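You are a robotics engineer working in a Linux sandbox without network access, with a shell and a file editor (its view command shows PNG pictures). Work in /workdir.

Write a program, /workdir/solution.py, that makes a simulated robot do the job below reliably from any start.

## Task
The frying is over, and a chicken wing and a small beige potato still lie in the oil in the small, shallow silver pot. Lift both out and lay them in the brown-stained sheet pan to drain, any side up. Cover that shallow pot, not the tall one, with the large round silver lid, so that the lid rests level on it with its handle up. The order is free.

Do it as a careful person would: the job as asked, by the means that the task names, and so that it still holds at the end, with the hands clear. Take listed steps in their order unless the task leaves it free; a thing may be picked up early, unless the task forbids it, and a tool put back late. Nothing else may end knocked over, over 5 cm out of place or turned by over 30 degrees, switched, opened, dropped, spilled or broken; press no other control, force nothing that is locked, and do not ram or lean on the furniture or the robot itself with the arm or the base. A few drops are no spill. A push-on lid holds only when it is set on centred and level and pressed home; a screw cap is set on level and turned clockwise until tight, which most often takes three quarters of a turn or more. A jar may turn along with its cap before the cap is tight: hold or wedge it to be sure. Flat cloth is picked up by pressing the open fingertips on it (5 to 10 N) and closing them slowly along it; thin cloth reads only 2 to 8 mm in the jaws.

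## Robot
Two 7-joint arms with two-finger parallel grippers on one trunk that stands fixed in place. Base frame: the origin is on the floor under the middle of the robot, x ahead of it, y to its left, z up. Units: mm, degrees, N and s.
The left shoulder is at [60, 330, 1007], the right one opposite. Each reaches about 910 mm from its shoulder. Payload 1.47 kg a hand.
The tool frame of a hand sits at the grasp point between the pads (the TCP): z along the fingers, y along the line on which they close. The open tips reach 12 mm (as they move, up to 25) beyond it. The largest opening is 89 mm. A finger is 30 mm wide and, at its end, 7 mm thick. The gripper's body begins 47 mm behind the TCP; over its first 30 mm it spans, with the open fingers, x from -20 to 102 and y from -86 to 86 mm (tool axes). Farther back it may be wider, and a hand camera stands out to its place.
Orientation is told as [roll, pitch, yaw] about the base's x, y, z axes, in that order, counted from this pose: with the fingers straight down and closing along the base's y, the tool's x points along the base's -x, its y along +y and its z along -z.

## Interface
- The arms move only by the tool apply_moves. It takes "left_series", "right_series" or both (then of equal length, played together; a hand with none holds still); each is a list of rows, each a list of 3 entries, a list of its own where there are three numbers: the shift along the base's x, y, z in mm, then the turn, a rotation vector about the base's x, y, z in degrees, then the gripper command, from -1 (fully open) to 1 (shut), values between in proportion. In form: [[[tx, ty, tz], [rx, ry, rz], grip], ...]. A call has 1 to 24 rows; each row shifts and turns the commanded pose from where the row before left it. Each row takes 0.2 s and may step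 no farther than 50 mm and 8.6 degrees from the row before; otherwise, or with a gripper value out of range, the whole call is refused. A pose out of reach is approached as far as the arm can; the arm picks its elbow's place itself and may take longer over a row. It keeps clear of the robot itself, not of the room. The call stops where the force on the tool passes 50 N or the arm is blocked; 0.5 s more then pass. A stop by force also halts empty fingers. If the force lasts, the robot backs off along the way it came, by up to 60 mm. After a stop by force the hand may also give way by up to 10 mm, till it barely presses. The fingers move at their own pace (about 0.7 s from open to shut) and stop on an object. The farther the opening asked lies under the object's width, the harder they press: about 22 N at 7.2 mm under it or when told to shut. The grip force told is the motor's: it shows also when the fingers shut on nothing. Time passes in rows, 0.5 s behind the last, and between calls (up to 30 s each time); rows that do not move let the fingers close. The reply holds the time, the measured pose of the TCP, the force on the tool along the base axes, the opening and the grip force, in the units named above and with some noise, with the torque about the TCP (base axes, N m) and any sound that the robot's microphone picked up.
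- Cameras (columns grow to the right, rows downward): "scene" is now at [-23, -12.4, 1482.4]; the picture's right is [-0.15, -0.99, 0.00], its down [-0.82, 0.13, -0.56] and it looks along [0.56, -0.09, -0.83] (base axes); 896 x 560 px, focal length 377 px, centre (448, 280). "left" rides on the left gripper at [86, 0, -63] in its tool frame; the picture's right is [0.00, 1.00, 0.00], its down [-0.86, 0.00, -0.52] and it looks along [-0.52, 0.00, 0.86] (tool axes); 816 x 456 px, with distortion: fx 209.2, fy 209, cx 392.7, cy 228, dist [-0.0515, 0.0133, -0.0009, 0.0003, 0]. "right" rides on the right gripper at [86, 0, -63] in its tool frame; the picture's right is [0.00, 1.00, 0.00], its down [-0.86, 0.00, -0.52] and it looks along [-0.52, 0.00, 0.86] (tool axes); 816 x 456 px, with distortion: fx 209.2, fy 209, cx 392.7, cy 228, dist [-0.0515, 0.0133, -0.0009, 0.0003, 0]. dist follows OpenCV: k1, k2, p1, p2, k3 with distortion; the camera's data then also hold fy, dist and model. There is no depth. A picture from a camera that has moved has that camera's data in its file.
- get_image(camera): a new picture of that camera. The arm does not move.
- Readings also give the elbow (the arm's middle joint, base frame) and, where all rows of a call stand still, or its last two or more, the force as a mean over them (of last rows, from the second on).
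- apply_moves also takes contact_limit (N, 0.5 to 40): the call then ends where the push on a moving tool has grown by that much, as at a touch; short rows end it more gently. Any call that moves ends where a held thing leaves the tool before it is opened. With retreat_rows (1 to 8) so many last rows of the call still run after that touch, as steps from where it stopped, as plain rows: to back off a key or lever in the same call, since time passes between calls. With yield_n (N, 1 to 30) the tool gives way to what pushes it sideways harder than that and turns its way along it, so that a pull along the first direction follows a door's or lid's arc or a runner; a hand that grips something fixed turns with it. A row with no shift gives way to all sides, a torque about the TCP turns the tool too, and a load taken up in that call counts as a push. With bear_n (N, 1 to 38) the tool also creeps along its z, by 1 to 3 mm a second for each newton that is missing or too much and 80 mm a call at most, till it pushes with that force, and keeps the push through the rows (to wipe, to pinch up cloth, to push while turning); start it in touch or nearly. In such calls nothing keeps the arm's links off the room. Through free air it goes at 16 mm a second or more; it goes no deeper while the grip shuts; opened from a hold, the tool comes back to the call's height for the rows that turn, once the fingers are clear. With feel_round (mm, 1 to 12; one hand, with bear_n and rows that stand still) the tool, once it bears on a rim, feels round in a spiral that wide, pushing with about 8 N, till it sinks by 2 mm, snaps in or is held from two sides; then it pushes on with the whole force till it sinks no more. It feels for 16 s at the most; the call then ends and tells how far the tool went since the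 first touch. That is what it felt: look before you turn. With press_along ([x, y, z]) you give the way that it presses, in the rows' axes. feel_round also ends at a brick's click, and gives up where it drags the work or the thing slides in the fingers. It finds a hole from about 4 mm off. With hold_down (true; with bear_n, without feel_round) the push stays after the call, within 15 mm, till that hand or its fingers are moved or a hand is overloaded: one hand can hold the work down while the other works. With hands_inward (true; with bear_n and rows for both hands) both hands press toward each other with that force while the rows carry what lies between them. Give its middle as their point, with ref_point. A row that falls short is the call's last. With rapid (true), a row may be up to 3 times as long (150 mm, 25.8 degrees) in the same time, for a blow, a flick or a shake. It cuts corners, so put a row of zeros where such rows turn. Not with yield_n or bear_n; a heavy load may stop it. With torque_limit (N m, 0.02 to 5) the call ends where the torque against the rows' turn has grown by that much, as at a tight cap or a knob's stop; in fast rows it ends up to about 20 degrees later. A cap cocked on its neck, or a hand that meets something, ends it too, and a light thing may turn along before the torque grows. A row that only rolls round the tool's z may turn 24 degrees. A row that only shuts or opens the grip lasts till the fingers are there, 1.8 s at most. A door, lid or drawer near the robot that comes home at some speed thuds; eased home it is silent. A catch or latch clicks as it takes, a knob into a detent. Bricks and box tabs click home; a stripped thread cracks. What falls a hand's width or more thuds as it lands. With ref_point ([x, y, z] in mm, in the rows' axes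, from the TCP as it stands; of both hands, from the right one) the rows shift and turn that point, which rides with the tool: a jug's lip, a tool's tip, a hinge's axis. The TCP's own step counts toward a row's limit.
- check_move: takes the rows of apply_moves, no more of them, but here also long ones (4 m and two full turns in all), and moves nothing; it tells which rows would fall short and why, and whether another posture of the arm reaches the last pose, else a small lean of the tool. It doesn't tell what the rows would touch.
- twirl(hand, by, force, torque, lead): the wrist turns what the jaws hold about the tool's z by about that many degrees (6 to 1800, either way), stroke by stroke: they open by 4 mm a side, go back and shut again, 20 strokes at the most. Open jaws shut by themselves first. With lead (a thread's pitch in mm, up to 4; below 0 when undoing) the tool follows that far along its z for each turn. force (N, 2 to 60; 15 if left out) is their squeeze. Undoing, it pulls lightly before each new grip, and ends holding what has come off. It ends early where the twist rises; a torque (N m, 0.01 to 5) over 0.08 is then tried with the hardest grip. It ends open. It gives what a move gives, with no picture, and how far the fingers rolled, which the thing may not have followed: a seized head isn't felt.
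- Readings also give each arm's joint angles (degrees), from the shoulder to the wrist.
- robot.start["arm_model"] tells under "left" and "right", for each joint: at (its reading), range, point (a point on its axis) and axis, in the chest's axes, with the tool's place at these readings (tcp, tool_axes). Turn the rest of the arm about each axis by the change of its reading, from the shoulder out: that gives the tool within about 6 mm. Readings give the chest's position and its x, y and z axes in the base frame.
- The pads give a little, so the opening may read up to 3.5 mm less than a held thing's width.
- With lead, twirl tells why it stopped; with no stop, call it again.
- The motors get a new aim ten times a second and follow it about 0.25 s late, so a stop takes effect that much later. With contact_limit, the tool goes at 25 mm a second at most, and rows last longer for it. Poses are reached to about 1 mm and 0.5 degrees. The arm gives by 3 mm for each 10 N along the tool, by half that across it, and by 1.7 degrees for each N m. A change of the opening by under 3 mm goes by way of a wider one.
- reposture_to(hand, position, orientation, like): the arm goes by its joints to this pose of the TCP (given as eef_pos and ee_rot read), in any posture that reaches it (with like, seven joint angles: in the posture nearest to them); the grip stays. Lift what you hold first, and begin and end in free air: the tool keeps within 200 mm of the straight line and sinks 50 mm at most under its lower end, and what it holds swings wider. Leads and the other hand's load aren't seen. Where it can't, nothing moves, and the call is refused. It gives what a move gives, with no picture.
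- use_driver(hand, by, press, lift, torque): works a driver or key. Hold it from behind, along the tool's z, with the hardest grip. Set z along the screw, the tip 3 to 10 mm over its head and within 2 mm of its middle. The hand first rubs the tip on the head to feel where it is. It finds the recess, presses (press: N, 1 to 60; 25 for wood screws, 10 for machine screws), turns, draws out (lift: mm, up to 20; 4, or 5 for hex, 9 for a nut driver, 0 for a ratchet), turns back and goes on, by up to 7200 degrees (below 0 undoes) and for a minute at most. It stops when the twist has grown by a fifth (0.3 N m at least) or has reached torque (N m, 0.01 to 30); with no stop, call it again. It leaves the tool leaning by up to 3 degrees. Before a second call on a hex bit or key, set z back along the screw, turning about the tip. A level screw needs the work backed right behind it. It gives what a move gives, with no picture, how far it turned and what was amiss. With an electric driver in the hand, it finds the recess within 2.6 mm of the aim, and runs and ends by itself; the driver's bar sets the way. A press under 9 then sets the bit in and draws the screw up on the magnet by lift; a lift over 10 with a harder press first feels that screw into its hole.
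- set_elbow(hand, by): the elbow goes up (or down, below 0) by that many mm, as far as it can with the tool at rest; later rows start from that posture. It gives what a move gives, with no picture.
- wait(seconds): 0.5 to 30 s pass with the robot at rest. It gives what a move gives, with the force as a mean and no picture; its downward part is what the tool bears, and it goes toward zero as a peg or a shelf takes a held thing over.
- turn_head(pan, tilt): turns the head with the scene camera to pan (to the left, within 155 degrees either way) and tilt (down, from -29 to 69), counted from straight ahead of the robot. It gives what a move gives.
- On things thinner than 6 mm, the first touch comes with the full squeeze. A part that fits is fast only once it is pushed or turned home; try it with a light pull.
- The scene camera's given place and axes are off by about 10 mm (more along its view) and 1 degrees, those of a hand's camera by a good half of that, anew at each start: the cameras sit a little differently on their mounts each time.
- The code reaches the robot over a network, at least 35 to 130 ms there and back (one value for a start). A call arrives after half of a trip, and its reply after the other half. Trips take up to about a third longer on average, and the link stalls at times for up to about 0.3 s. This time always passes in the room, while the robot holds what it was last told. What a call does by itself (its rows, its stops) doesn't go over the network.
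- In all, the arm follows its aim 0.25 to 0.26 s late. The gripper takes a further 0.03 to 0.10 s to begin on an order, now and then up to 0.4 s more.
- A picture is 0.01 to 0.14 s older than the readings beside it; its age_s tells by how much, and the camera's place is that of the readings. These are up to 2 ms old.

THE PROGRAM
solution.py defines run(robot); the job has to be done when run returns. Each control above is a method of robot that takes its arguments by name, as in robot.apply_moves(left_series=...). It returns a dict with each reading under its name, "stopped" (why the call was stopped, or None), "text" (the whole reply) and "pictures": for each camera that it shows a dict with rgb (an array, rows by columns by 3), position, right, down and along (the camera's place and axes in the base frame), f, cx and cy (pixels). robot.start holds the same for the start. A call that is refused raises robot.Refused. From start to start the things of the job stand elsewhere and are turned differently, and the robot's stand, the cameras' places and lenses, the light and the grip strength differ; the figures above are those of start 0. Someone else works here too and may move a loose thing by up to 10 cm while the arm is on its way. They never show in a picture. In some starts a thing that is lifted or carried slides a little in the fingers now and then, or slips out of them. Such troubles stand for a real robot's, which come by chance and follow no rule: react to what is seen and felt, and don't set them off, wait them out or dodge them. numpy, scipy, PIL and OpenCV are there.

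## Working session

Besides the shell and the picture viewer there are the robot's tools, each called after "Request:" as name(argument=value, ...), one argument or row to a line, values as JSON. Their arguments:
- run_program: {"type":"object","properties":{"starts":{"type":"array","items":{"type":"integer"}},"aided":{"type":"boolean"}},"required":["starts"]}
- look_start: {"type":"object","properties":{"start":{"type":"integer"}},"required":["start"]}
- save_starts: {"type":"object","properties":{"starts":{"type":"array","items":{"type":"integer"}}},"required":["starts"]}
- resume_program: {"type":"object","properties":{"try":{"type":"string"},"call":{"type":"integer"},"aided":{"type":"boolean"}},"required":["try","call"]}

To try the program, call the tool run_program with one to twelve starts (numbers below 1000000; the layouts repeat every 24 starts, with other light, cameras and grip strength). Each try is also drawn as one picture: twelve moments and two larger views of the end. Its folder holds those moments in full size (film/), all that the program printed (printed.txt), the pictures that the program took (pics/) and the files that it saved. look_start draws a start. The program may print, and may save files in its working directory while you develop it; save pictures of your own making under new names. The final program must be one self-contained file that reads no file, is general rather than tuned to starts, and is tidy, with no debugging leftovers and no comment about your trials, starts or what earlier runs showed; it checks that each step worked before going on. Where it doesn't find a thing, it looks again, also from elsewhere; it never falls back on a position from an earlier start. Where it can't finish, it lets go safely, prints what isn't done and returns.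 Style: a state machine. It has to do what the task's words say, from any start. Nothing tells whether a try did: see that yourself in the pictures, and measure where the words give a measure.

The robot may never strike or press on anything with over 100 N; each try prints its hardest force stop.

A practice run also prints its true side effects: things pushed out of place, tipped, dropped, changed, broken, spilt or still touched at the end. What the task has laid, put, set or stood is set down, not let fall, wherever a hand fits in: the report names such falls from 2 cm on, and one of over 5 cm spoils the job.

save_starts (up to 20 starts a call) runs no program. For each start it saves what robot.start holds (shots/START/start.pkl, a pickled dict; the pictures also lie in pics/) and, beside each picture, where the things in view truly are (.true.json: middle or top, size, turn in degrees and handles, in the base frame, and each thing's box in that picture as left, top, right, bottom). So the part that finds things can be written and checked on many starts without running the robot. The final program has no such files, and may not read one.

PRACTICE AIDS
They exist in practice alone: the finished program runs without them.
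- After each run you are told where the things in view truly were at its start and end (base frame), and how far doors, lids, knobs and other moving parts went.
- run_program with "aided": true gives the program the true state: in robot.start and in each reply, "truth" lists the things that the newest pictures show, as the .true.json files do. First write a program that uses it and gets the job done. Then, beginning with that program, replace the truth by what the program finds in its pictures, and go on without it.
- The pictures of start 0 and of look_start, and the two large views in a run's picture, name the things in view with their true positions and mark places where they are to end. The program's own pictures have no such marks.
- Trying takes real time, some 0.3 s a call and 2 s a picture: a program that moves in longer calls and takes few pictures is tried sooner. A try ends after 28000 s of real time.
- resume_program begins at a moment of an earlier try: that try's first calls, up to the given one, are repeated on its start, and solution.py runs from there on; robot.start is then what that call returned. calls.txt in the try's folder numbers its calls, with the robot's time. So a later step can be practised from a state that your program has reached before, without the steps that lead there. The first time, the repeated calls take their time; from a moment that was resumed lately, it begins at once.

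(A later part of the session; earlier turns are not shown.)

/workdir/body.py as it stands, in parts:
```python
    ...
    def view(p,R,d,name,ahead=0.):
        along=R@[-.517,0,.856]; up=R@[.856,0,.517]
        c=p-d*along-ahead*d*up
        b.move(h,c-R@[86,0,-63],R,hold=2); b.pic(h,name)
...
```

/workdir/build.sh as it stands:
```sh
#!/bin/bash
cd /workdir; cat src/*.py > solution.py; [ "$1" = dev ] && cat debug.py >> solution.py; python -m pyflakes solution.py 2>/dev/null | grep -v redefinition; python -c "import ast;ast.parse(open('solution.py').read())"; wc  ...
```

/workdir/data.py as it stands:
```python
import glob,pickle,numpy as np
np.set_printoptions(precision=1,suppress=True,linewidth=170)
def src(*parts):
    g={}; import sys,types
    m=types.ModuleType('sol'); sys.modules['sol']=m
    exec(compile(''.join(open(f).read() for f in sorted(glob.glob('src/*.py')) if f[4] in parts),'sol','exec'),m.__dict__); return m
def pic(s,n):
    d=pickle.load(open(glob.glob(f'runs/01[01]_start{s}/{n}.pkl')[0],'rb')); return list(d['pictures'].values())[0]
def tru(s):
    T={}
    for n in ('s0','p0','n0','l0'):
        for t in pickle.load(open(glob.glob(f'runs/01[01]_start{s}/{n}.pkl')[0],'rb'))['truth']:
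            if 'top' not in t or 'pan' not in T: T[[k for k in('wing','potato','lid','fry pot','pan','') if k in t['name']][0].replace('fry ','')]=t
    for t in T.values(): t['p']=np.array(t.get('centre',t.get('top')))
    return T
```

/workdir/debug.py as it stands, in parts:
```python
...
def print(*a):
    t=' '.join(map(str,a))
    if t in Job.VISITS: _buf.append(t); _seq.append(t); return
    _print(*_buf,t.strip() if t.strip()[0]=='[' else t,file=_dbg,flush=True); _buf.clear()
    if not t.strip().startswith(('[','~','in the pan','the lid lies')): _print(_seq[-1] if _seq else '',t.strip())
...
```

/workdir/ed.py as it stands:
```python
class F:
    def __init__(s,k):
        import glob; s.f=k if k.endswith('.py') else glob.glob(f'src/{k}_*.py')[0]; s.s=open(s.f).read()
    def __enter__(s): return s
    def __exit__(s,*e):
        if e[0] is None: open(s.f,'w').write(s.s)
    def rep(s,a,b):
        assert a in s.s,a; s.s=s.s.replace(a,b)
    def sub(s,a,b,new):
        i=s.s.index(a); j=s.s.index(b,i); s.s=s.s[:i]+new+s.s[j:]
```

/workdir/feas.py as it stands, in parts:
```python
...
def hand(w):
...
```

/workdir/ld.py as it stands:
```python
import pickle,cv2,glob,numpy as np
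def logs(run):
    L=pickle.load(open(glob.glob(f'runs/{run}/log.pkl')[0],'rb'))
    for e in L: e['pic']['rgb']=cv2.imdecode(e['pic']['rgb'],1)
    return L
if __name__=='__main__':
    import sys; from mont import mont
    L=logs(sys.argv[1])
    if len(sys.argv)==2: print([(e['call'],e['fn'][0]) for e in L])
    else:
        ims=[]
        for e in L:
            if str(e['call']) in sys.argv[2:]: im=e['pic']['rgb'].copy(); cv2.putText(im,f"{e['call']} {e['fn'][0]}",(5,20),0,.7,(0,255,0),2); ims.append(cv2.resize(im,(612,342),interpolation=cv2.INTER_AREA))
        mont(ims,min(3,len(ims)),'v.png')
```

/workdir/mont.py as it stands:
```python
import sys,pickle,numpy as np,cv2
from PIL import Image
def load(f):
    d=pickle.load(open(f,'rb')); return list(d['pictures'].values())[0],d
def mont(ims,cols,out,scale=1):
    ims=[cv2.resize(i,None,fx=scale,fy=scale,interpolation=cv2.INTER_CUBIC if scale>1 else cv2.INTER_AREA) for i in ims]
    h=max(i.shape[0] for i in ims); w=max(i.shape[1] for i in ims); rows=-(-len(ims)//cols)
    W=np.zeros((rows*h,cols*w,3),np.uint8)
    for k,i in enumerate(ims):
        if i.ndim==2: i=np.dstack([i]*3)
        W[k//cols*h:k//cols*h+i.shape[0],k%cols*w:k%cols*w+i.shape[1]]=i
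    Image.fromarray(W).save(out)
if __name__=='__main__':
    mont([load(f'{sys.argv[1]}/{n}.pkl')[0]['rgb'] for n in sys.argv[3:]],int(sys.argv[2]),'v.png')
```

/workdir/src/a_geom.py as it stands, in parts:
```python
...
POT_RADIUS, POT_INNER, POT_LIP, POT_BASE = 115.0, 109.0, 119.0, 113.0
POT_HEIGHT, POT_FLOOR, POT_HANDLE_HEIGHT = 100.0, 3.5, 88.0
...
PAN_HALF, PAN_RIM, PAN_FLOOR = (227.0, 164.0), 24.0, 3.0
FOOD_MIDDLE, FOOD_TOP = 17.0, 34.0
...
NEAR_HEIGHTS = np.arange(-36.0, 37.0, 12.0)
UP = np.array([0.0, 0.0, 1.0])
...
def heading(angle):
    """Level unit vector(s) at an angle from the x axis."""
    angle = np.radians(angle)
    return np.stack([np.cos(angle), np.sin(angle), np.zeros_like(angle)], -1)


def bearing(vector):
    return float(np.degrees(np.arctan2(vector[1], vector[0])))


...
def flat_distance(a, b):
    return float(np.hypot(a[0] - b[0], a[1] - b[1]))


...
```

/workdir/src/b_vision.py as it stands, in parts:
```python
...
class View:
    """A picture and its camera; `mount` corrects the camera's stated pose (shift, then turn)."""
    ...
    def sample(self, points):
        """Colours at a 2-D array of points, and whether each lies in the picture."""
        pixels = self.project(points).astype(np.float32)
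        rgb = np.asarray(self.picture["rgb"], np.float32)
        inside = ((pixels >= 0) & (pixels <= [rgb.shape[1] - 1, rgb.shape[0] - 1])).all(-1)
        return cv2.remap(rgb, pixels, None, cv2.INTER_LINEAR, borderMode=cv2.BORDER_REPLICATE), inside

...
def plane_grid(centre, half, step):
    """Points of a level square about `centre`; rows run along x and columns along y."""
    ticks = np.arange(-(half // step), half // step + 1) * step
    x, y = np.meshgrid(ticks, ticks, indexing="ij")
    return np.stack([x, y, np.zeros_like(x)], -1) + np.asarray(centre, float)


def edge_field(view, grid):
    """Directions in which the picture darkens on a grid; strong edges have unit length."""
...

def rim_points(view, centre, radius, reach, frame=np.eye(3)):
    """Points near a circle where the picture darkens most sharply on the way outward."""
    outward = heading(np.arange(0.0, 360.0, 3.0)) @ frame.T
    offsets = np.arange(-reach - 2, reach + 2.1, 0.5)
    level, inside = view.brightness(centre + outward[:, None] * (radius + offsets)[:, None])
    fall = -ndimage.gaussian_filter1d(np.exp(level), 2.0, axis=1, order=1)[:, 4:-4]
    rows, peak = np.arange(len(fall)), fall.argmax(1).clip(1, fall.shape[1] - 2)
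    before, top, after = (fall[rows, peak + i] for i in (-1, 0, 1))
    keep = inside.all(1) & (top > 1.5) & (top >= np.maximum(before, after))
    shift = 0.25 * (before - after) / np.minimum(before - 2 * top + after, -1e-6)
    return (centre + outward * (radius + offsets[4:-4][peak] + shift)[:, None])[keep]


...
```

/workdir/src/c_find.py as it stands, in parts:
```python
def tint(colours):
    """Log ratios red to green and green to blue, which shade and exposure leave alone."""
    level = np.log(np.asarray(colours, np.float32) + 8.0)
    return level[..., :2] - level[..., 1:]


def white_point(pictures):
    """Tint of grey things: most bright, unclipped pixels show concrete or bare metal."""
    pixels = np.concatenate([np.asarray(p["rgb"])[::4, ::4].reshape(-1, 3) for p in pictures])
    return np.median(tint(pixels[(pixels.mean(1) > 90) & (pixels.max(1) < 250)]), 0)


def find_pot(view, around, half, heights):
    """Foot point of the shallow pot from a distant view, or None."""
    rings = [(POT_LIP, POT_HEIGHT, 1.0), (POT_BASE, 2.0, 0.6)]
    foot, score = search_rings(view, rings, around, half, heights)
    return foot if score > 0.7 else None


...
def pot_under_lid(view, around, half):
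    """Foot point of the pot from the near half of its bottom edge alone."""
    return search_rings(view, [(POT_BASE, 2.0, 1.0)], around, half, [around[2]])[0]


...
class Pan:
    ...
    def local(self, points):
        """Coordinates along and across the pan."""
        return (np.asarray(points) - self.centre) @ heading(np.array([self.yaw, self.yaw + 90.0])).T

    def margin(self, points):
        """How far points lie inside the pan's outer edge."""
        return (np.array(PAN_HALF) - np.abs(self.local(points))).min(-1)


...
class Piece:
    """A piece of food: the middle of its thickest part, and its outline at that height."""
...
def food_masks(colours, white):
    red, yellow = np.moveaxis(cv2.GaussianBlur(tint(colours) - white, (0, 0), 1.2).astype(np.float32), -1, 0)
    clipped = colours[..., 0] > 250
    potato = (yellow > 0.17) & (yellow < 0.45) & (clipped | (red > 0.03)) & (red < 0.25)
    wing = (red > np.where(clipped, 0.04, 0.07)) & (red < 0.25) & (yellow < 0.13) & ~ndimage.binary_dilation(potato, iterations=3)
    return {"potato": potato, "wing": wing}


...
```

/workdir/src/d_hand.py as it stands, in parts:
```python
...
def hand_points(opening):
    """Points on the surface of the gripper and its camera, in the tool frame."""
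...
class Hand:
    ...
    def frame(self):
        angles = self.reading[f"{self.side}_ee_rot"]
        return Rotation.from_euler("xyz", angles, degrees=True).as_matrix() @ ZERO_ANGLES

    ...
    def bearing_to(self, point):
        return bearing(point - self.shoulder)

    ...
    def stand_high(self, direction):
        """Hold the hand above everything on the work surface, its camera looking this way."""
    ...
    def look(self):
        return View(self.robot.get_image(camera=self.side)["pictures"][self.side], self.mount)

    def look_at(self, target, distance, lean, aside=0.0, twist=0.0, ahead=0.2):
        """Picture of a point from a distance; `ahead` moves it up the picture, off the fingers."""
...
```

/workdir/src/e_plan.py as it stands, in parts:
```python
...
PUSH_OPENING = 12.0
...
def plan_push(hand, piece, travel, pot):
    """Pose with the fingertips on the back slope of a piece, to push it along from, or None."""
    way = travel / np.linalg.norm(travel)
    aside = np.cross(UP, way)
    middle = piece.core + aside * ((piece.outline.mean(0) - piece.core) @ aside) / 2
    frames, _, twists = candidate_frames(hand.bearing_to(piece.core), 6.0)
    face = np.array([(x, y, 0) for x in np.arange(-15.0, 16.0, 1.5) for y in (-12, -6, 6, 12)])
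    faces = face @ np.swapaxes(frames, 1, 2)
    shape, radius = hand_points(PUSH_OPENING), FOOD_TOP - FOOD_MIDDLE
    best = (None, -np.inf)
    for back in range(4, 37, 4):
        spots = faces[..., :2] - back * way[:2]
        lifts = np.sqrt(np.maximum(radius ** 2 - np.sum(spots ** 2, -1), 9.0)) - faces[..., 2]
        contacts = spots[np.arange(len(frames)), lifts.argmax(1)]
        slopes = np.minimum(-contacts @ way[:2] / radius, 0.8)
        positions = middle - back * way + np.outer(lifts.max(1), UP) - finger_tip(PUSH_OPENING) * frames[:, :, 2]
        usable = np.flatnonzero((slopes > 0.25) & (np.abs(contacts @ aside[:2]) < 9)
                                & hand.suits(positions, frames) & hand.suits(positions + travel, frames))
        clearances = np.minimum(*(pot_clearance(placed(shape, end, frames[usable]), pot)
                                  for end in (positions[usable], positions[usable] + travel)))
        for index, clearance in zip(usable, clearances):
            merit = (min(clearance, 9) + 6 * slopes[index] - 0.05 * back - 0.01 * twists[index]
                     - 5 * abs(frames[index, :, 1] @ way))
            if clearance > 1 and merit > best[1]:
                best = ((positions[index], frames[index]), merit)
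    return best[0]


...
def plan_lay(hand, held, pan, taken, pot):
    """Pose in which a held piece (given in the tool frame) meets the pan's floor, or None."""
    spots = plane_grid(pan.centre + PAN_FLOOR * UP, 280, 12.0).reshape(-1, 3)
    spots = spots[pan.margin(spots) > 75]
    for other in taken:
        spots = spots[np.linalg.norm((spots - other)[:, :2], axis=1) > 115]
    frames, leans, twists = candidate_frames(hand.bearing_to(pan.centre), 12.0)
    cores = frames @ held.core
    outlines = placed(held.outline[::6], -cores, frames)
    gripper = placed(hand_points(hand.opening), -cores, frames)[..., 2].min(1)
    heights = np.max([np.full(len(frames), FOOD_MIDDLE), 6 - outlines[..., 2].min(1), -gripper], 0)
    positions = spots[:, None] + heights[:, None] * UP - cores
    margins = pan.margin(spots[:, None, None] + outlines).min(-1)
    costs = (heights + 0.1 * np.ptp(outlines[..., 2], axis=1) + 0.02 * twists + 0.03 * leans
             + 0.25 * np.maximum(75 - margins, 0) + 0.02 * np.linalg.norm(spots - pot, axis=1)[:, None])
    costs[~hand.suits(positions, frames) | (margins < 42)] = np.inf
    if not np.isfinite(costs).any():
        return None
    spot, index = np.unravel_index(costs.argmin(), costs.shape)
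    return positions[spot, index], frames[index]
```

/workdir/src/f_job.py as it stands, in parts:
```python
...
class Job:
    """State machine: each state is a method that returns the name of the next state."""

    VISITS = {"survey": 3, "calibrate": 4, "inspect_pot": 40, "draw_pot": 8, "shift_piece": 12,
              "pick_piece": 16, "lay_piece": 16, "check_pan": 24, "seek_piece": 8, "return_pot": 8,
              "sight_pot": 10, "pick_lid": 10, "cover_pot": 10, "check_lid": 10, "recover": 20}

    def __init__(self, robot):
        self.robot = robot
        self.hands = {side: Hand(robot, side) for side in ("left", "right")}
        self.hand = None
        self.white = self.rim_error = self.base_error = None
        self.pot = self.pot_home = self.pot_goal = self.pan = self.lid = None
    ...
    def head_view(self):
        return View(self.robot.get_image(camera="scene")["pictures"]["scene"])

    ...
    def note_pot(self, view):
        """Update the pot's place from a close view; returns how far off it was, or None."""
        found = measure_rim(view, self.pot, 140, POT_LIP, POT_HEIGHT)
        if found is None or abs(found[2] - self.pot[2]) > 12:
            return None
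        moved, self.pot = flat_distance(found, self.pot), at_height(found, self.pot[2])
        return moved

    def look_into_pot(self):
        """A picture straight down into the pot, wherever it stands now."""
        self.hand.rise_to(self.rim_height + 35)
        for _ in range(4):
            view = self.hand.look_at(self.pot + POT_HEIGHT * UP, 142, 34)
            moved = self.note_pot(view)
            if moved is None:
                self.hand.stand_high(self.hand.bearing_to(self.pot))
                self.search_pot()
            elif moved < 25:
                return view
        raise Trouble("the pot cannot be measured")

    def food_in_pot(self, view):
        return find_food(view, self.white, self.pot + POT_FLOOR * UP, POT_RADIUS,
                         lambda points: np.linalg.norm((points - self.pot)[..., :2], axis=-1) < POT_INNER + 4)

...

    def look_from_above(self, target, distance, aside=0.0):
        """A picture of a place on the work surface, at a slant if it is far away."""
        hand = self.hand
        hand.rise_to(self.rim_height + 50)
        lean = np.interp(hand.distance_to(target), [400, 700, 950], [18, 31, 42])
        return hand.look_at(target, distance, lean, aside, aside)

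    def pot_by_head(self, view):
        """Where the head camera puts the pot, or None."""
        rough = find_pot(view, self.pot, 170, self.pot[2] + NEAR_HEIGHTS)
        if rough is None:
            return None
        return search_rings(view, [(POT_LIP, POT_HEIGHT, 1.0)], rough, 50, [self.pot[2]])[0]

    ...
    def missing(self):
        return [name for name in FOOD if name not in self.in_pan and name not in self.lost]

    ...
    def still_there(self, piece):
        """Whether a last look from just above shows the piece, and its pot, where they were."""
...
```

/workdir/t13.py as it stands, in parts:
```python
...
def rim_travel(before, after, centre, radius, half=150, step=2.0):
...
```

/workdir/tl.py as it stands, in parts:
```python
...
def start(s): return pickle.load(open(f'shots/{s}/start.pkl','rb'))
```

```bash
cd /workdir && cat > /tmp/e.py <<'EOF'
from ed import F
with F('e') as f:
    f.rep('''    margins = pan.margin(spots[:, None, None] + outlines).min(-1)
''','''    spans, places = pan.local(pan.centre + outlines), pan.local(spots)[:, None]
    margins = (PAN_HALF - np.maximum(places + spans.max(1), -places - spans.min(1))).min(-1)
''')
    f.rep("280, 12.0).reshape(-1, 3)","280, 14.0).reshape(-1, 3)")
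with F('b') as f:
    f.rep('''def rim_points(view''','''def rim_travel(before, after, centre, radius):
    """How far a rim has moved between two pictures of a fixed camera, or None if it is hidden."""
    half, step = 150.0, 2.0
    near = plane_grid(centre, radius + 12, step)
    band = np.abs(np.linalg.norm(near - centre, axis=-1) - radius) < 10
    pattern = edge_field(before, near) * band[..., None]
    field = edge_field(after, plane_grid(centre, radius + 12 + half, step))
    score = cv2.matchTemplate(field, pattern, cv2.TM_CCORR) / np.sum(pattern ** 2)
    index = np.unravel_index(score.argmax(), score.shape)
    return np.append(np.array(index) * step - half, 0.0) if score[index] > 0.35 else None


def rim_points(view''')
    f.rep("def rim_points(view, centre, radius, reach, frame=np.eye(3)):","def rim_points(view, centre, radius, reach):")
    f.rep("heading(np.arange(0.0, 360.0, 3.0)) @ frame.T","heading(np.arange(0.0, 360.0, 3.0))")
EOF
python /tmp/e.py; python t6.py; python t13.py '015' 2>&1 | tail -12
cat > ds.py <<'EOF'
"""dataset of logged pictures with truth"""
import glob,os,pickle
from ld import logs
def items(pat='*'):
    for f in sorted(glob.glob(f'runs/{pat}_start*/log.pkl')):
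        run=f.split('/')[1]
        if run<'013': continue
        for e in logs(run): e['run']=run; yield e
EOF
cat > t14.py <<'EOF'
from data import *
from ds import items
import cv2
m=src('a','b','c')
for e in items('01[45]'):
    if e['fn'][0]=='look_into_pot' and 40<e['call']<60 or e['fn'][:2]==['look_from_above','check_pan'] and e['call']>110:
        v=m.View(e['pic'],e['mount']); o=''
        w=e['T']['wing']; c=w[0]+m.heading(w[1]+90)*0
        def at(p,r=5): 
            col=v.sample(m.plane_grid(p,r,1.0))[0].reshape(-1,3); return '%s %s'%(np.median(col,0).astype(int),(np.median(m.tint(col)-e['white'],0)*100).round().astype(int))
        print(e['run'][4:].replace('start',''),e['fn'][0][5:9],'W',(e['white']*100).round(),'wing',at(c+[0,0,8]),'pot' if 'into' in e['fn'][0] else '', at(e['pot']+[45,-45,10]) if 'into' in e['fn'][0] else 'potato '+at(e['T']['potato'][0]+[0,0,8]))
EOF
python t14.py | awk '!s[$1 $2]++'
```

```text
2 potato [786. 784.  21. -12. -35.] w 50 72.0 cl 22.0 plan_grasp 0.3s 83MB lay [685. 784.  14.   7.  12.] [118. -61.] 17 plan_lay 0.2s 103MB
   drag [ 28.5 -43.7  -0. ] [707. 812.   8.  -8. -35.] plan_shift 0.6s 84MB plan_push 0.3s 83MB
2 wing [756. 786.  11.  11.  63.] w 37 60.0 cl 20.6 plan_grasp 0.1s 83MB lay [778. 785.  16.  -3.   5.] [100.  58.] 17 plan_lay 0.1s 103MB
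4 potato [835. 784.  35.  -9. -14.] w 49 72.0 cl 19.6 plan_grasp 0.1s 83MB lay [600. 785.  18.  10.  13.] [125. -58.] 17 plan_lay 0.2s 103MB
   drag [ 43.5 -15.   -0. ] [742. 811.  17. -10. -28.] plan_shift 0.4s 84MB plan_push 0.2s 83MB
4 wing [791. 791.  21.  12.  84.] w 37 60.0 cl 6.5 plan_grasp 0.1s 83MB lay [655. 791.  12. -11.   3.] [99. 54.] 17 plan_lay 0.1s 103MB
find_pan 2.0s 49MB find_pot 1.3s 48MB find_lid 1.5s 48MB
015_start243 [ -4. -16.   0.]  rim [0. 0. 0.] 0.77 0.25 base [0. 0. 0.] 0.66 0.19
015_start244 [ 16.  -4. -24.]  rim [0. 0. 0.] 0.78 0.20 base [0. 0. 0.] 0.64 0.15
015_start245 [32.  0.  0.]  rim [0. 0. 0.] 0.99 0.34 base [0. 0. 0.] 0.66 0.18
015_start246 [ 36.   0. -12.]  rim [0. 0. 0.] 0.99 0.32 base [0. 0. 0.] 0.64 0.18
015_start247 [16.  8. 24.]  rim [0. 0. 0.] 1.00 0.33 base [0. 0. 0.] 0.62 0.20
Traceback (most recent call last):
  File "/workdir/t13.py", line 15, in <module>
    L=logs(run[5:]); H=[e for e in L if e['fn'][0]=='head_view']
  File "/workdir/ld.py", line 3, in logs
    L=pickle.load(open(glob.glob(f'runs/{run}/log.pkl')[0],'rb'))
                       ~~~~~~~~~~~~~~~~~~~~~~~~~~~~~~~~^^^
IndexError: list index out of range
0 into W [-1. -1.] wing [207 181 174] [14  5] pot [208 207 192] [1 8]
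0 from W [-1. -1.] wing [250 223 214] [12  5]  potato [211 184 129] [15 34]
1 into W [3. 1.] wing [201 168 158] [14  5] pot [201 191 173] [1 8]
1 from W [3. 1.] wing [239 207 195] [10  5]  potato [214 177 121] [15 35]
13 into W [-4. -8.] wing [206 187 194] [14  5] pot [215 221 219] [2 9]
13 from W [-4. -8.] wing [254 239 245] [11  6]  potato [214 190 142] [16 35]
2 into W [-2. -2.] wing [200 179 173] [13  5] pot [209 211 197] [1 8]
2 from W [-2. -2.] wing [235 218 213] [9 4]  potato [196 170 121] [15 34]
22 into W [ 0. -3.] wing [224 196 191] [13  5] pot [236 232 216] [2 9]
22 from W [ 0. -3.] wing [254 239 231] [6 6]  potato [253 222 161] [13 33]
8 into W [29. 14.] wing [252 161 132] [14  5] pot [254 191 151] [-1  9]
8 from W [29. 14.] wing [255 203 167] [-7  5]  potato [253 167  99] [11 35]
243 into W [-0. -3.] wing [184 160 155] [14  5] pot [194 192 179] [2 9]
243 from W [-0. -3.] wing [239 209 203] [13  6]  potato [193 164 114] [16 36]
244 into W [-2. -1.] wing [188 164 157] [14  5] pot [205 203 186] [3 9]
244 from W [-2. -1.] wing [222 203 194] [10  5]  potato [180 155 106] [16 36]
245 into W [-1. -3.] wing [207 182 180] [13  5] pot [220 218 205] [2 9]
245 from W [-1. -3.] wing [253 226 221] [12  6]  potato [224 193 139] [15 34]
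246 into W [3. 1.] wing [206 173 164] [14  5] pot [216 206 188] [2 8]
246 from W [3. 1.] wing [254 225 210] [9 6]  potato [237 199 138] [15 34]
247 into W [2. 1.] wing [197 167 157] [14  5] pot [200 193 175] [1 8]
247 from W [2. 1.] wing [255 236 222] [5 5]  potato [208 173 118] [15 35]
250 into W [-1.  1.] wing [192 168 160] [13  4] pot [201 201 183] [1 8]
250 from W [-1.  1.] wing [244 220 206] [11  5]  potato [216 187 129] [15 34]
251 into W [ 1. -3.] wing [213 184 180] [13  5] pot [224 218 205] [2 9]
251 from W [ 1. -3.] wing [241 204 198] [15  6]  potato [229 193 139] [15 34]
252 into W [-2. -6.] wing [195 174 178] [13  4] pot [204 206 202] [1 7]
252 from W [-2. -6.] wing [236 214 216] [11  5]  potato [196 171 128] [15 33]
254 into W [-2. -3.] wing [181 159 157] [14  5] pot [193 193 184] [2 8]
254 from W [-2. -3.] wing [244 215 210] [14  5]  potato [222 194 140] [15 34]
255 into W [-2. -3.] wing [182 162 159] [13  5] pot [194 195 184] [2 9]
255 from W [-2. -3.] wing [209 187 182] [13  6]  potato [186 161 115] [15 35]
256 into W [ 1. -3.] wing [185 158 154] [14  5] pot [195 190 177] [2 9]
256 from W [ 1. -3.] wing [231 200 194] [13  6]  potato [199 168 117] [15 36]
```

Request:
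save_starts(
  starts=[300,301,302,303,304,305,306,307,308,309,310,311,312,313,314,315,316,317,318,319],
)

```text
shots/300: start.pkl, pics/000_scene.true.json, pics/000_right.true.json, pics/000_left.true.json
shots/301: start.pkl, pics/000_scene.true.json, pics/000_right.true.json, pics/000_left.true.json
shots/302: start.pkl, pics/000_scene.true.json, pics/000_right.true.json, pics/000_left.true.json
shots/303: start.pkl, pics/000_scene.true.json, pics/000_right.true.json, pics/000_left.true.json
shots/304: start.pkl, pics/000_scene.true.json, pics/000_right.true.json, pics/000_left.true.json
shots/305: start.pkl, pics/000_scene.true.json, pics/000_right.true.json, pics/000_left.true.json
shots/306: start.pkl, pics/000_scene.true.json, pics/000_right.true.json, pics/000_left.true.json
shots/307: start.pkl, pics/000_scene.true.json, pics/000_right.true.json, pics/000_left.true.json
shots/308: start.pkl, pics/000_scene.true.json, pics/000_right.true.json, pics/000_left.true.json
shots/309: start.pkl, pics/000_scene.true.json, pics/000_right.true.json, pics/000_left.true.json
shots/310: start.pkl, pics/000_scene.true.json, pics/000_right.true.json, pics/000_left.true.json
shots/311: start.pkl, pics/000_scene.true.json, pics/000_right.true.json, pics/000_left.true.json
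shots/312: start.pkl, pics/000_scene.true.json, pics/000_right.true.json, pics/000_left.true.json
shots/313: start.pkl, pics/000_scene.true.json, pics/000_right.true.json, pics/000_left.true.json
shots/314: start.pkl, pics/000_scene.true.json, pics/000_right.true.json, pics/000_left.true.json
shots/315: start.pkl, pics/000_scene.true.json, pics/000_right.true.json, pics/000_left.true.json
shots/316: start.pkl, pics/000_scene.true.json, pics/000_right.true.json, pics/000_left.true.json
shots/317: start.pkl, pics/000_scene.true.json, pics/000_right.true.json, pics/000_left.true.json
shots/318: start.pkl, pics/000_scene.true.json, pics/000_right.true.json, pics/000_left.true.json
shots/319: start.pkl, pics/000_scene.true.json, pics/000_right.true.json, pics/000_left.true.json
```

Request:
save_starts(
  starts=[320,321,322,323,324,325,326,327,328,329,330,331,332,333,334,335,336,337,338,339],
)

```text
shots/320: start.pkl, pics/000_scene.true.json, pics/000_right.true.json, pics/000_left.true.json
shots/321: start.pkl, pics/000_scene.true.json, pics/000_right.true.json, pics/000_left.true.json
shots/322: start.pkl, pics/000_scene.true.json, pics/000_right.true.json, pics/000_left.true.json
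shots/323: start.pkl, pics/000_scene.true.json, pics/000_right.true.json, pics/000_left.true.json
shots/324: start.pkl, pics/000_scene.true.json, pics/000_right.true.json, pics/000_left.true.json
shots/325: start.pkl, pics/000_scene.true.json, pics/000_right.true.json, pics/000_left.true.json
shots/326: start.pkl, pics/000_scene.true.json, pics/000_right.true.json, pics/000_left.true.json
shots/327: start.pkl, pics/000_scene.true.json, pics/000_right.true.json, pics/000_left.true.json
shots/328: start.pkl, pics/000_scene.true.json, pics/000_right.true.json, pics/000_left.true.json
shots/329: start.pkl, pics/000_scene.true.json, pics/000_right.true.json, pics/000_left.true.json
shots/330: start.pkl, pics/000_scene.true.json, pics/000_right.true.json, pics/000_left.true.json
shots/331: start.pkl, pics/000_scene.true.json, pics/000_right.true.json, pics/000_left.true.json
shots/332: start.pkl, pics/000_scene.true.json, pics/000_right.true.json, pics/000_left.true.json
shots/333: start.pkl, pics/000_scene.true.json, pics/000_right.true.json, pics/000_left.true.json
shots/334: start.pkl, pics/000_scene.true.json, pics/000_right.true.json, pics/000_left.true.json
shots/335: start.pkl, pics/000_scene.true.json, pics/000_right.true.json, pics/000_left.true.json
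shots/336: start.pkl, pics/000_scene.true.json, pics/000_right.true.json, pics/000_left.true.json
shots/337: start.pkl, pics/000_scene.true.json, pics/000_right.true.json, pics/000_left.true.json
shots/338: start.pkl, pics/000_scene.true.json, pics/000_right.true.json, pics/000_left.true.json
shots/339: start.pkl, pics/000_scene.true.json, pics/000_right.true.json, pics/000_left.true.json
```

Request:
save_starts(
  starts=[340,341,342,343,344,345,346,347,348,349,350,351,352,353,354,355,356,357,358,359],
)

```text
shots/340: start.pkl, pics/000_scene.true.json, pics/000_right.true.json, pics/000_left.true.json
shots/341: start.pkl, pics/000_scene.true.json, pics/000_right.true.json, pics/000_left.true.json
shots/342: start.pkl, pics/000_scene.true.json, pics/000_right.true.json, pics/000_left.true.json
shots/343: start.pkl, pics/000_scene.true.json, pics/000_right.true.json, pics/000_left.true.json
shots/344: start.pkl, pics/000_scene.true.json, pics/000_right.true.json, pics/000_left.true.json
shots/345: start.pkl, pics/000_scene.true.json, pics/000_right.true.json, pics/000_left.true.json
shots/346: start.pkl, pics/000_scene.true.json, pics/000_right.true.json, pics/000_left.true.json
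shots/347: start.pkl, pics/000_scene.true.json, pics/000_right.true.json, pics/000_left.true.json
shots/348: start.pkl, pics/000_scene.true.json, pics/000_right.true.json, pics/000_left.true.json
shots/349: start.pkl, pics/000_scene.true.json, pics/000_right.true.json, pics/000_left.true.json
shots/350: start.pkl, pics/000_scene.true.json, pics/000_right.true.json, pics/000_left.true.json
shots/351: start.pkl, pics/000_scene.true.json, pics/000_right.true.json, pics/000_left.true.json
shots/352: start.pkl, pics/000_scene.true.json, pics/000_right.true.json, pics/000_left.true.json
shots/353: start.pkl, pics/000_scene.true.json, pics/000_right.true.json, pics/000_left.true.json
shots/354: start.pkl, pics/000_scene.true.json, pics/000_right.true.json, pics/000_left.true.json
shots/355: start.pkl, pics/000_scene.true.json, pics/000_right.true.json, pics/000_left.true.json
shots/356: start.pkl, pics/000_scene.true.json, pics/000_right.true.json, pics/000_left.true.json
shots/357: start.pkl, pics/000_scene.true.json, pics/000_right.true.json, pics/000_left.true.json
shots/358: start.pkl, pics/000_scene.true.json, pics/000_right.true.json, pics/000_left.true.json
shots/359: start.pkl, pics/000_scene.true.json, pics/000_right.true.json, pics/000_left.true.json
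```

```bash
cd /workdir && cat > t15.py <<'EOF'
from data import *
import cv2,sys
m=src('a','b','c'); R=[]
for f in glob.glob('shots/*/start.pkl'):
    s=int(f.split('/')[1]); P=pickle.load(open(f,'rb'))['pictures']; row=[s]
    for k in('right','left','scene'):
        im=P[k]['rgb']; w=m.white_point([P[k]]); g=im.mean(-1).astype(np.float32)
        hp=g-cv2.GaussianBlur(g,(0,0),1.5)
        row+=[*(w*100),np.median(g),100*np.mean(im.max(-1)>250),np.median(np.abs(hp))*10]
    R.append(row)
R=np.array(R); print(len(R)); np.set_printoptions(precision=0)
print(np.percentile(R,[0,5,50,95,100],axis=0))
for r in R[np.argsort(R[:,0])]:
    if np.abs(r[[1,2,6,7,11,12]]).max()>12 or r[4]>12: print(r.round().astype(int))
EOF
python t15.py
```

```text
90
[[  0. -13. -12. 127.   0.   8.  -8. -10. 121.   0.   7.  -8. -11. 115.   0.   8.]
 [  4.  -7.  -8. 131.   0.   9.  -6.  -8. 129.   0.   8.  -6.  -9. 120.   0.   8.]
 [314.  -1.  -3. 154.   5.  10.  -1.  -3. 154.   0.   9.  -1.  -3. 137.   1.   9.]
 [355.   4.   2. 177.   9.  12.   5.   1. 180.   7.  12.   5.   1. 167.  13.  11.]
 [359.  28.  13. 198.  14.  13.  10.   4. 201.  11.  13.  14.   6. 197.  19.  12.]]
[  6 -13 -12 163  10  10  -7  -7 156   2  11  -1  -4 157   4   9]
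[  8  28  13 156   9  10   2  -2 150   2  10   3  -1 133   0   8]
[ 20  14   5 165   9  10   2  -1 178   6  11   1  -1 161  12  10]
[336  -1  -1 197  14  10   1  -5 171   6  12  -5  -7 139   5   8]
[358   0  -3 154   3   9  -4  -8 152   0   9  14   6 140   7  10]
```

```bash
cd /workdir && cat > t16.py <<'EOF'
from data import *
from ds import items
from mont import mont
import cv2,sys
m=src('a','b','c'); ims=[]
want={'014_start8':(18,45,54,57,78,134),'015_start247':(116,),'014_start22':(115,)}
for e in items():
    if e['call'] in want.get(e['run'],()):
        v=m.View(e['pic'],e['mount']); c=e['T']['wing'][0]
        g=m.plane_grid(c,110,1.0); col,ins=v.sample(g)
        t=cv2.GaussianBlur((m.tint(col)-e['white']).astype(np.float32),(0,0),1.2)
        M=m.food_masks(col,e['white'])
        cm=lambda a,lo,hi: cv2.applyColorMap(np.clip((a-lo)/(hi-lo)*255,0,255).astype(np.uint8),cv2.COLORMAP_TURBO)[...,::-1]
        ims.append(np.vstack([col.astype(np.uint8),cm(t[...,0],-.1,.3),cm(t[...,1],-.03,.15),np.dstack([M['wing']*255,M['potato']*255,(col[...,0]>250)*200]).astype(np.uint8)]))
mont(ims,len(ims),'v.png')
EOF
python t16.py
```

```text
(no output)
```

View /workdir/v.png

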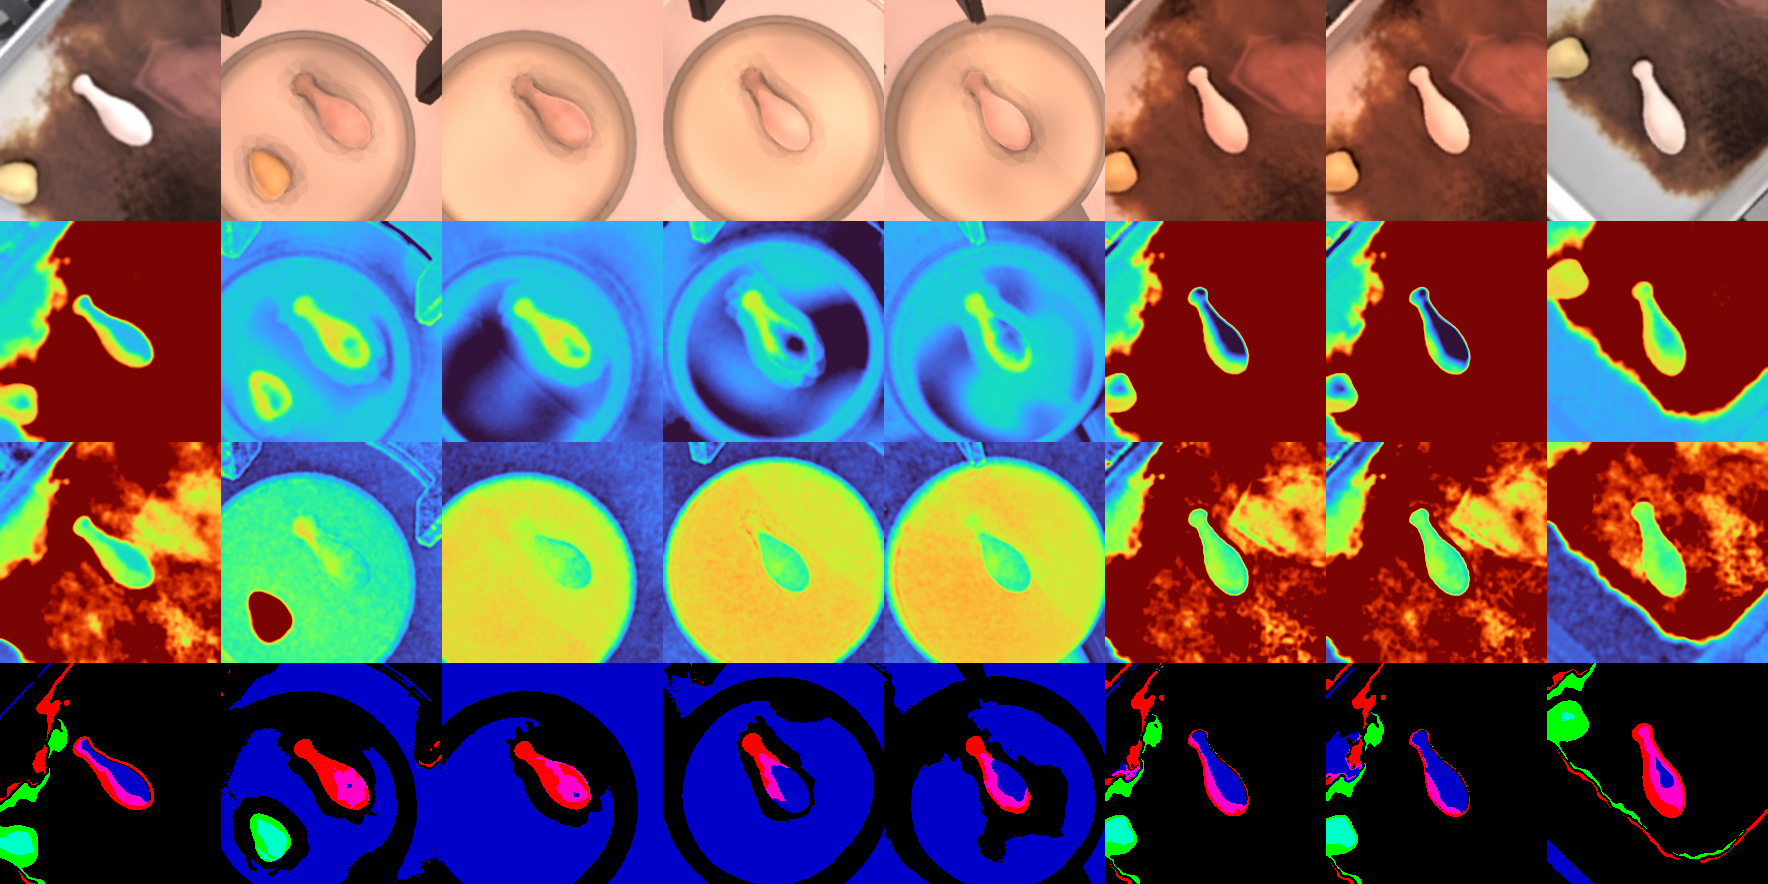

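```bash
cd /workdir && grep -h '~' runs/01[45]_start*/dbg.txt | grep -v '~ wing' | head; cat > /tmp/e.py <<'EOF'
from ed import F
with F('c') as f:
    i=f.s.index("def food_masks")
    f.s=f.s[:i]+'''def food_masks(colours, white):
    """Where a picture shows the yellow of the potato and the pink of the wing."""
    red, yellow = np.moveaxis(cv2.GaussianBlur((tint(colours) - white).astype(np.float32), (0, 0), 1.2), -1, 0)
    glaring = colours[..., 0] > 250
    potato = (yellow > 0.17) & (yellow < 0.45) & (glaring | (red > 0.03)) & (red < 0.25)
    pale = (yellow < 0.13) & (red < 0.25) & ~ndimage.binary_dilation(potato, iterations=3)
    pink = pale & (red > 0.07)
    # Glare hides the pink: a small glaring patch that borders on pink belongs to the wing.
    smooth = ndimage.gaussian_gradient_magnitude(colours.mean(-1), 1.0) < 4
    patches, _ = ndimage.label(glaring & pale & smooth)
    small = np.bincount(patches.ravel()) < 2000
    bordering = np.unique(patches[ndimage.binary_dilation(pink, iterations=4)])
    joined = np.isin(patches, bordering) & small[patches]
    return {"potato": potato, "wing": pink | (ndimage.binary_dilation(joined, iterations=4) & glaring & pale)}


def find_food(view, white, centre, half, allowed):
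    """Pieces lying on the level of `centre` where `allowed(points)` holds, by name."""
    grid = plane_grid(centre + FOOD_MIDDLE * UP, half, 1.0)
    colours, inside = view.sample(grid)
    usable = inside & allowed(grid) & (colours.mean(-1) > 70)
    pieces = {}
    for name, mask in food_masks(colours, white).items():
        mask = ndimage.binary_fill_holes(ndimage.binary_opening(mask & usable, iterations=2))
        depth = ndimage.distance_transform_edt(mask)
        labels, count = ndimage.label(mask)
        radii = np.array(ndimage.maximum(depth, labels, np.arange(count + 1))) / FOOD_RADIUS[name]
        label = np.abs(radii - 1).argmin()
        if 0.7 < radii[label] < 1.5:
            blob = labels == label
            core = grid[blob & (depth > 0.8 * depth[blob].max())].mean(0)
            pieces[name] = Piece(name, core, grid[blob & (depth < 1.2)])
    return pieces


'''
with F('a') as f:
    f.rep("FOOD_MIDDLE, FOOD_TOP = 17.0, 34.0\n","FOOD_MIDDLE, FOOD_TOP = 17.0, 34.0\nFOOD_RADIUS = {\"potato\": 21.0, \"wing\": 17.0}\n")
EOF
python /tmp/e.py; cat > t17.py <<'EOF'
from data import *
from ds import items
import cv2,sys,collections
from scipy.spatial import cKDTree
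m=src('a','b','c'); S=collections.defaultdict(list)
for e in items(sys.argv[1] if len(sys.argv)>1 else '*'):
    fn=e['fn']
    if fn[0] in('look_into_pot','still_there'):
        pot=e['pot']; c=pot+[0,0,3.5]; half=115; al=lambda g:np.linalg.norm((g-pot)[...,:2],axis=-1)<113; k0=fn[0][:5]
    elif fn[:2]==['look_from_above','check_pan']:
        pan=m.Pan(*e['pan']); c=pan.centre+[0,0,3]; half=280; al=lambda g:pan.margin(g)>8; k0='pan'
    else: continue
    F=m.find_food(m.View(e['pic'],e['mount']),e['white'],c,half,al)
    for k in('wing','potato'):
        if k not in e['T']: continue
        p,yaw=e['T'][k]; there=al(p) and p[2]<790
        if k in F:
            f=F[k]; d=(f.core-p)@m.heading(np.array([yaw,yaw+90.])).T; r=cKDTree(f.outline).query(f.core)[0]
            if np.hypot(*d)>25: print('FALSE',e['run'],e['call'],k0,k,d,r)
            else: S[k0,k].append([*d,r,len(f.outline),e['call'],int(e['run'].split('start')[1])])
        elif there: print('MISS',e['run'],e['call'],k0,k)
for k,v in S.items():
    v=np.array(v); print(k,len(v),'mean',v[:,:4].mean(0),'min',v[:,:4].min(0),'max',v[:,:4].max(0),'worst',v[v[:,2].argmin(),4:])
EOF
python t17.py
```

```text
   ~ potato [ 944. -327.  771.] -> [ 871. -335.  771.] yaw -137.0 tilt 15 call 25
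   ~ pot [ 912. -290.  802.] -> [ 839. -296.  802.] yaw -46.0 tilt 0 call 25
return_pot    ~ pot [ 839. -296.  802.] -> [ 907. -297.  802.] yaw -49.0 tilt 0 call 100
MISS 014_start8 21 still wing
('look_', 'wing') 75 mean [-17.9   0.8  17.6 191.3] min [-20.   -1.1  16.5 185. ] max [-15.9   2.3  18.2 205. ] worst [64.  2.]
('look_', 'potato') 22 mean [ -5.1  -2.5  16.3 122.3] min [ -6.9  -4.   15.4 119. ] max [ -3.6  -1.1  18.3 126. ] worst [18.  0.]
('still', 'wing') 61 mean [-17.7   0.   18.1 190.5] min [-20.2  -3.1  16.6 168. ] max [ -8.    5.8  21.7 206. ] worst [67.  2.]
('still', 'potato') 20 mean [ -4.4  -0.   17.2 119.7] min [ -5.9  -1.5  16.9 117. ] max [ -3.1   2.2  17.6 123. ] worst [21.  2.]
('pan', 'potato') 64 mean [ -5.3  -2.2  18.  139.4] min [-10.   -4.2  16.7 123. ] max [ -3.1  -0.6  19.6 209. ] worst [41.  4.]
('pan', 'wing') 44 mean [-17.    0.7  17.  206.6] min [-20.7  -1.7   6.4 191. ] max [ -3.3   5.3  19.6 239. ] worst [77.  1.]
```

```bash
cd /workdir && cat > /tmp/e.py <<'EOF'
from ed import F
with F('c') as f:
    f.rep("/ FOOD_RADIUS[name]","/ FOOD_RADIUS")
with F('a') as f:
    f.rep("FOOD_MIDDLE, FOOD_TOP = 17.0, 34.0\nFOOD_RADIUS = {\"potato\": 21.0, \"wing\": 17.0}\n","FOOD_RADIUS = 17.0\n")
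import glob
for g in glob.glob('src/*.py'):
    s=open(g).read().replace("shape, radius = hand_points(PUSH_OPENING), FOOD_TOP - FOOD_MIDDLE","shape, radius = hand_points(PUSH_OPENING), FOOD_RADIUS").replace('FOOD_MIDDLE','FOOD_RADIUS'); open(g,'w').write(s)
with F('t17.py') as f:
    f.rep("    F=m.find_food(","""    if len(sys.argv)>2:
        G=np.array(eval(sys.argv[2])); rgb=e['pic']['rgb']; e['pic']['rgb']=np.clip(rgb*G,0,255).astype(np.uint8); e['white']=e['white']+(m.tint(150*G)-m.tint([150,150,150]))
    F=m.find_food(""")
    f.rep("print('FALSE',e['run'],e['call'],k0,k,d,r)","bad.append(('FALSE',e['run'][4:],e['call'],k0,k))")
    f.rep("print('MISS',e['run'],e['call'],k0,k)","bad.append(('MISS',e['run'][4:],e['call'],k0,k))")
    f.rep("S=collections","bad=[]; S=collections")
    f.s+="print(collections.Counter((b[0],)+b[3:] for b in bad),bad[:4])\n"
    f.rep("'mean',v[:,:4].mean(0),","")
EOF
python /tmp/e.py; grep -n FOOD_TOP src/*; for g in '[1.25,1.05,.93]' '[.88,1.05,1.22]' '[1.2,1.2,1.2]' '[.65,.65,.65]'; do echo $g; python t17.py 015 $g; done
```

```text
[1.25,1.05,.93]
('look_', 'wing') 33 min [-20.   -0.5  11.6 189. ] max [  1.    2.1  18.3 263. ] worst [ 45. 246.]
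('look_', 'potato') 12 min [ -6.3  -3.1  15.5 121. ] max [ -3.7  -0.9  17.3 126. ] worst [ 18. 250.]
('still', 'wing') 34 min [-19.9  -2.7  17.  171. ] max [ -7.1   1.7  20.2 207. ] worst [ 56. 250.]
('still', 'potato') 11 min [ -5.9  -1.1  16.9 118. ] max [ -3.    0.8  17.6 123. ] worst [ 21. 252.]
('pan', 'potato') 33 min [ -6.2  -4.2  17.  129. ] max [ -3.3  -1.   19.5 210. ] worst [ 76. 251.]
('pan', 'wing') 22 min [-19.2  -1.   16.  195. ] max [-15.4   2.   18.3 233. ] worst [ 77. 252.]
Counter({('FALSE', 'pan', 'wing'): 2, ('MISS', 'look_', 'wing'): 2}) [('FALSE', 'start244', 51, 'pan', 'wing'), ('MISS', 'start246', 55, 'look_', 'wing'), ('MISS', 'start247', 18, 'look_', 'wing'), ('FALSE', 'start247', 43, 'pan', 'wing')]
[.88,1.05,1.22]
('look_', 'wing') 35 min [-20.   -0.7  17.1 188. ] max [-15.9   1.6  18.  204. ] worst [ 54. 252.]
('look_', 'potato') 12 min [ -6.4  -3.1  15.5 121. ] max [ -3.7  -1.1  17.3 126. ] worst [ 18. 247.]
('still', 'wing') 34 min [-19.6  -2.3  17.  170. ] max [ -7.8   1.8  19.4 206. ] worst [ 21. 250.]
('still', 'potato') 11 min [ -5.9  -1.1  16.9 118. ] max [ -3.2   0.6  17.6 123. ] worst [ 21. 252.]
('pan', 'potato') 33 min [ -6.1  -4.3  16.9 129. ] max [ -3.   -1.1  19.8 226. ] worst [ 41. 251.]
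('pan', 'wing') 17 min [-20.4  -0.4   6.6 199. ] max [ 10.5   5.   19.5 257. ] worst [ 78. 246.]
Counter({('MISS', 'pan', 'wing'): 4, ('FALSE', 'pan', 'wing'): 1}) [('MISS', 'start244', 96, 'pan', 'wing'), ('MISS', 'start245', 114, 'pan', 'wing'), ('MISS', 'start246', 115, 'pan', 'wing'), ('FALSE', 'start247', 79, 'pan', 'wing')]
[1.2,1.2,1.2]
('look_', 'wing') 35 min [-19.8  -0.6  17.  189. ] max [-16.1   1.6  18.1 205. ] worst [ 53. 243.]
('look_', 'potato') 12 min [ -6.3  -3.2  15.5 121. ] max [ -3.6  -1.   17.3 126. ] worst [ 18. 247.]
('still', 'wing') 34 min [-19.9  -2.7  17.  170. ] max [ -7.3   1.7  20.  206. ] worst [ 33. 254.]
('still', 'potato') 11 min [ -5.9  -1.1  16.8 117. ] max [ -3.3   1.   17.7 123. ] worst [ 21. 252.]
('pan', 'potato') 33 min [ -6.   -4.3  16.9 130. ] max [ -3.   -1.1  19.8 210. ] worst [ 41. 251.]
('pan', 'wing') 22 min [-19.5  -1.2  16.  199. ] max [-14.6   2.1  19.1 231. ] worst [ 96. 244.]
Counter() []
[.65,.65,.65]
('look_', 'wing') 35 min [-19.9  -0.7  17.1 188. ] max [-15.8   1.6  18.2 204. ] worst [ 56. 247.]
('look_', 'potato') 12 min [ -6.3  -3.3  15.6 121. ] max [ -3.7  -1.1  17.3 126. ] worst [ 18. 247.]
('still', 'wing') 34 min [-19.7  -2.4  17.  161. ] max [ -8.1   1.8  19.4 205. ] worst [ 33. 254.]
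('still', 'potato') 11 min [ -5.9  -1.2  16.8 117. ] max [ -3.2   0.7  17.5 123. ] worst [ 21. 247.]
('pan', 'potato') 33 min [ -5.9  -3.6  16.7 124. ] max [ -3.3  -1.   18.3 135. ] worst [ 41. 251.]
('pan', 'wing') 17 min [-20.8  -0.4   7.2 200. ] max [  3.1   5.3  18.2 248. ] worst [ 78. 246.]
Counter({('MISS', 'pan', 'wing'): 4, ('FALSE', 'pan', 'wing'): 1}) [('MISS', 'start244', 96, 'pan', 'wing'), ('MISS', 'start245', 114, 'pan', 'wing'), ('MISS', 'start246', 115, 'pan', 'wing'), ('FALSE', 'start247', 79, 'pan', 'wing')]
```

```bash
cd /workdir && cat > /tmp/e.py <<'EOF'
from ed import F
with F('c') as f:
    f.sub("def pot_under_lid","def pot_handle_bearing","")
with F('f') as f:
    f.rep("self.white = self.rim_error = self.base_error = None","self.white = self.sighting = self.doubted = None")
    f.rep('''class Job:''','''@dataclass
class Sighting:
    """A head picture of the open pot, where it shows the pot, and where the pot really stood."""
    view: View
    seen: np.ndarray
    pot: np.ndarray


class Job:''')
    f.sub("    def pot_by_head","    # ------------------------------------------------------------------ states: getting ready",'''    def head_on_pot(self, pot):
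        self.robot.turn_head(pan=0.5 * bearing(pot), tilt=52.0)
        return self.head_view()

    def track_pot(self, radius, height):
        """Update the pot's place from how one of its edges has moved since the head sighted it."""
        old = self.sighting
        travel = rim_travel(old.view, self.head_on_pot(old.pot), old.seen + height * UP, radius)
        if travel is not None:
            self.pot = old.pot + travel

''')
    f.rep('''        self.robot.turn_head(pan=0.5 * bearing(self.pot), tilt=52.0)
        self.hand.stand_high(self.hand.bearing_to(self.pot))
        seen = find_pot(self.hand''','''        self.hand.stand_high(self.hand.bearing_to(self.pot))
        view = self.head_on_pot(self.pot)
        seen = find_pot(self.hand''')
    f.rep('''        view = self.head_view()
        seen = self.pot_by_head(view)
''','''        seen = find_pot(view, self.pot, 100, self.pot[2] + NEAR_HEIGHTS)
''')
    f.rep("self.rim_error, self.base_error = seen - self.pot, pot_under_lid(view, seen, 30) - self.pot","self.sighting = Sighting(view, seen, self.pot)")
    f.rep('''            seen = self.pot_by_head(self.head_view())
            if seen is not None and flat_distance(seen - self.rim_error, self.pot) > 8:
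                self.pot = seen - self.rim_error
''','''            self.track_pot(POT_LIP, POT_HEIGHT)
''')
    f.rep("self.pot = pot_under_lid(self.head_view(), self.pot + self.base_error, 130) - self.base_error","self.track_pot(POT_BASE, 2.0)")
    f.rep("if offset > 22:","if offset > 14:")
    f.rep('''    def look_into_pot(self):
        """A picture straight down into the pot, wherever it stands now."""''','''    def look_into_pot(self, aside=0.0):
        """A picture down into the pot, wherever it stands now."""''')
    f.rep("self.hand.look_at(self.pot + POT_HEIGHT * UP, 142, 34)","self.hand.look_at(self.pot + POT_HEIGHT * UP, 142 + abs(aside), 34 + 0.25 * abs(aside), aside)")
    f.rep('''        self.in_pot = self.food_in_pot(self.look_into_pot())
        self.pot_empty = not self.in_pot
        for name in self.in_pot:
            self.in_pan.pop(name, None)
        if self.pot_empty:
''','''        for aside in (0.0, 40.0, -40.0):
            self.in_pot = self.food_in_pot(self.look_into_pot(aside))
            if self.in_pot or not self.missing():
                break
        for name in self.in_pot:
            self.in_pan.pop(name, None)
        if not self.in_pot:
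''')
    f.rep("self.pot_empty = self.lid_moved = self.covered = False","self.lid_moved = self.covered = False")
    f.sub("    def still_there","    def shift_piece",'''    def still_there(self, piece):
        """Whether a last look from just above shows the piece, and its pot, where they were.

        The fingers may hide a piece; one that was doubted and then found unmoved is not doubted again.
        """
        view = self.hand.look()
        doubted, self.doubted = self.doubted, piece.core
        if piece.name in self.in_pot and (self.note_pot(view) or 0) > 6:
            return False
        seen = find_food(view, self.white, piece.core - FOOD_RADIUS * UP, 90,
                         lambda points: np.linalg.norm(points - piece.core, axis=-1) < 90).get(piece.name)
        if not any(place is not None and flat_distance(place, piece.core) < 9 for place in (seen and seen.core, doubted)):
            return False
        self.doubted = None
        return True

''')
EOF
python /tmp/e.py; grep -n "pot_empty\|rim_error\|base_error" src/*; ./build.sh dev
```

```text
1385 solution.py
```

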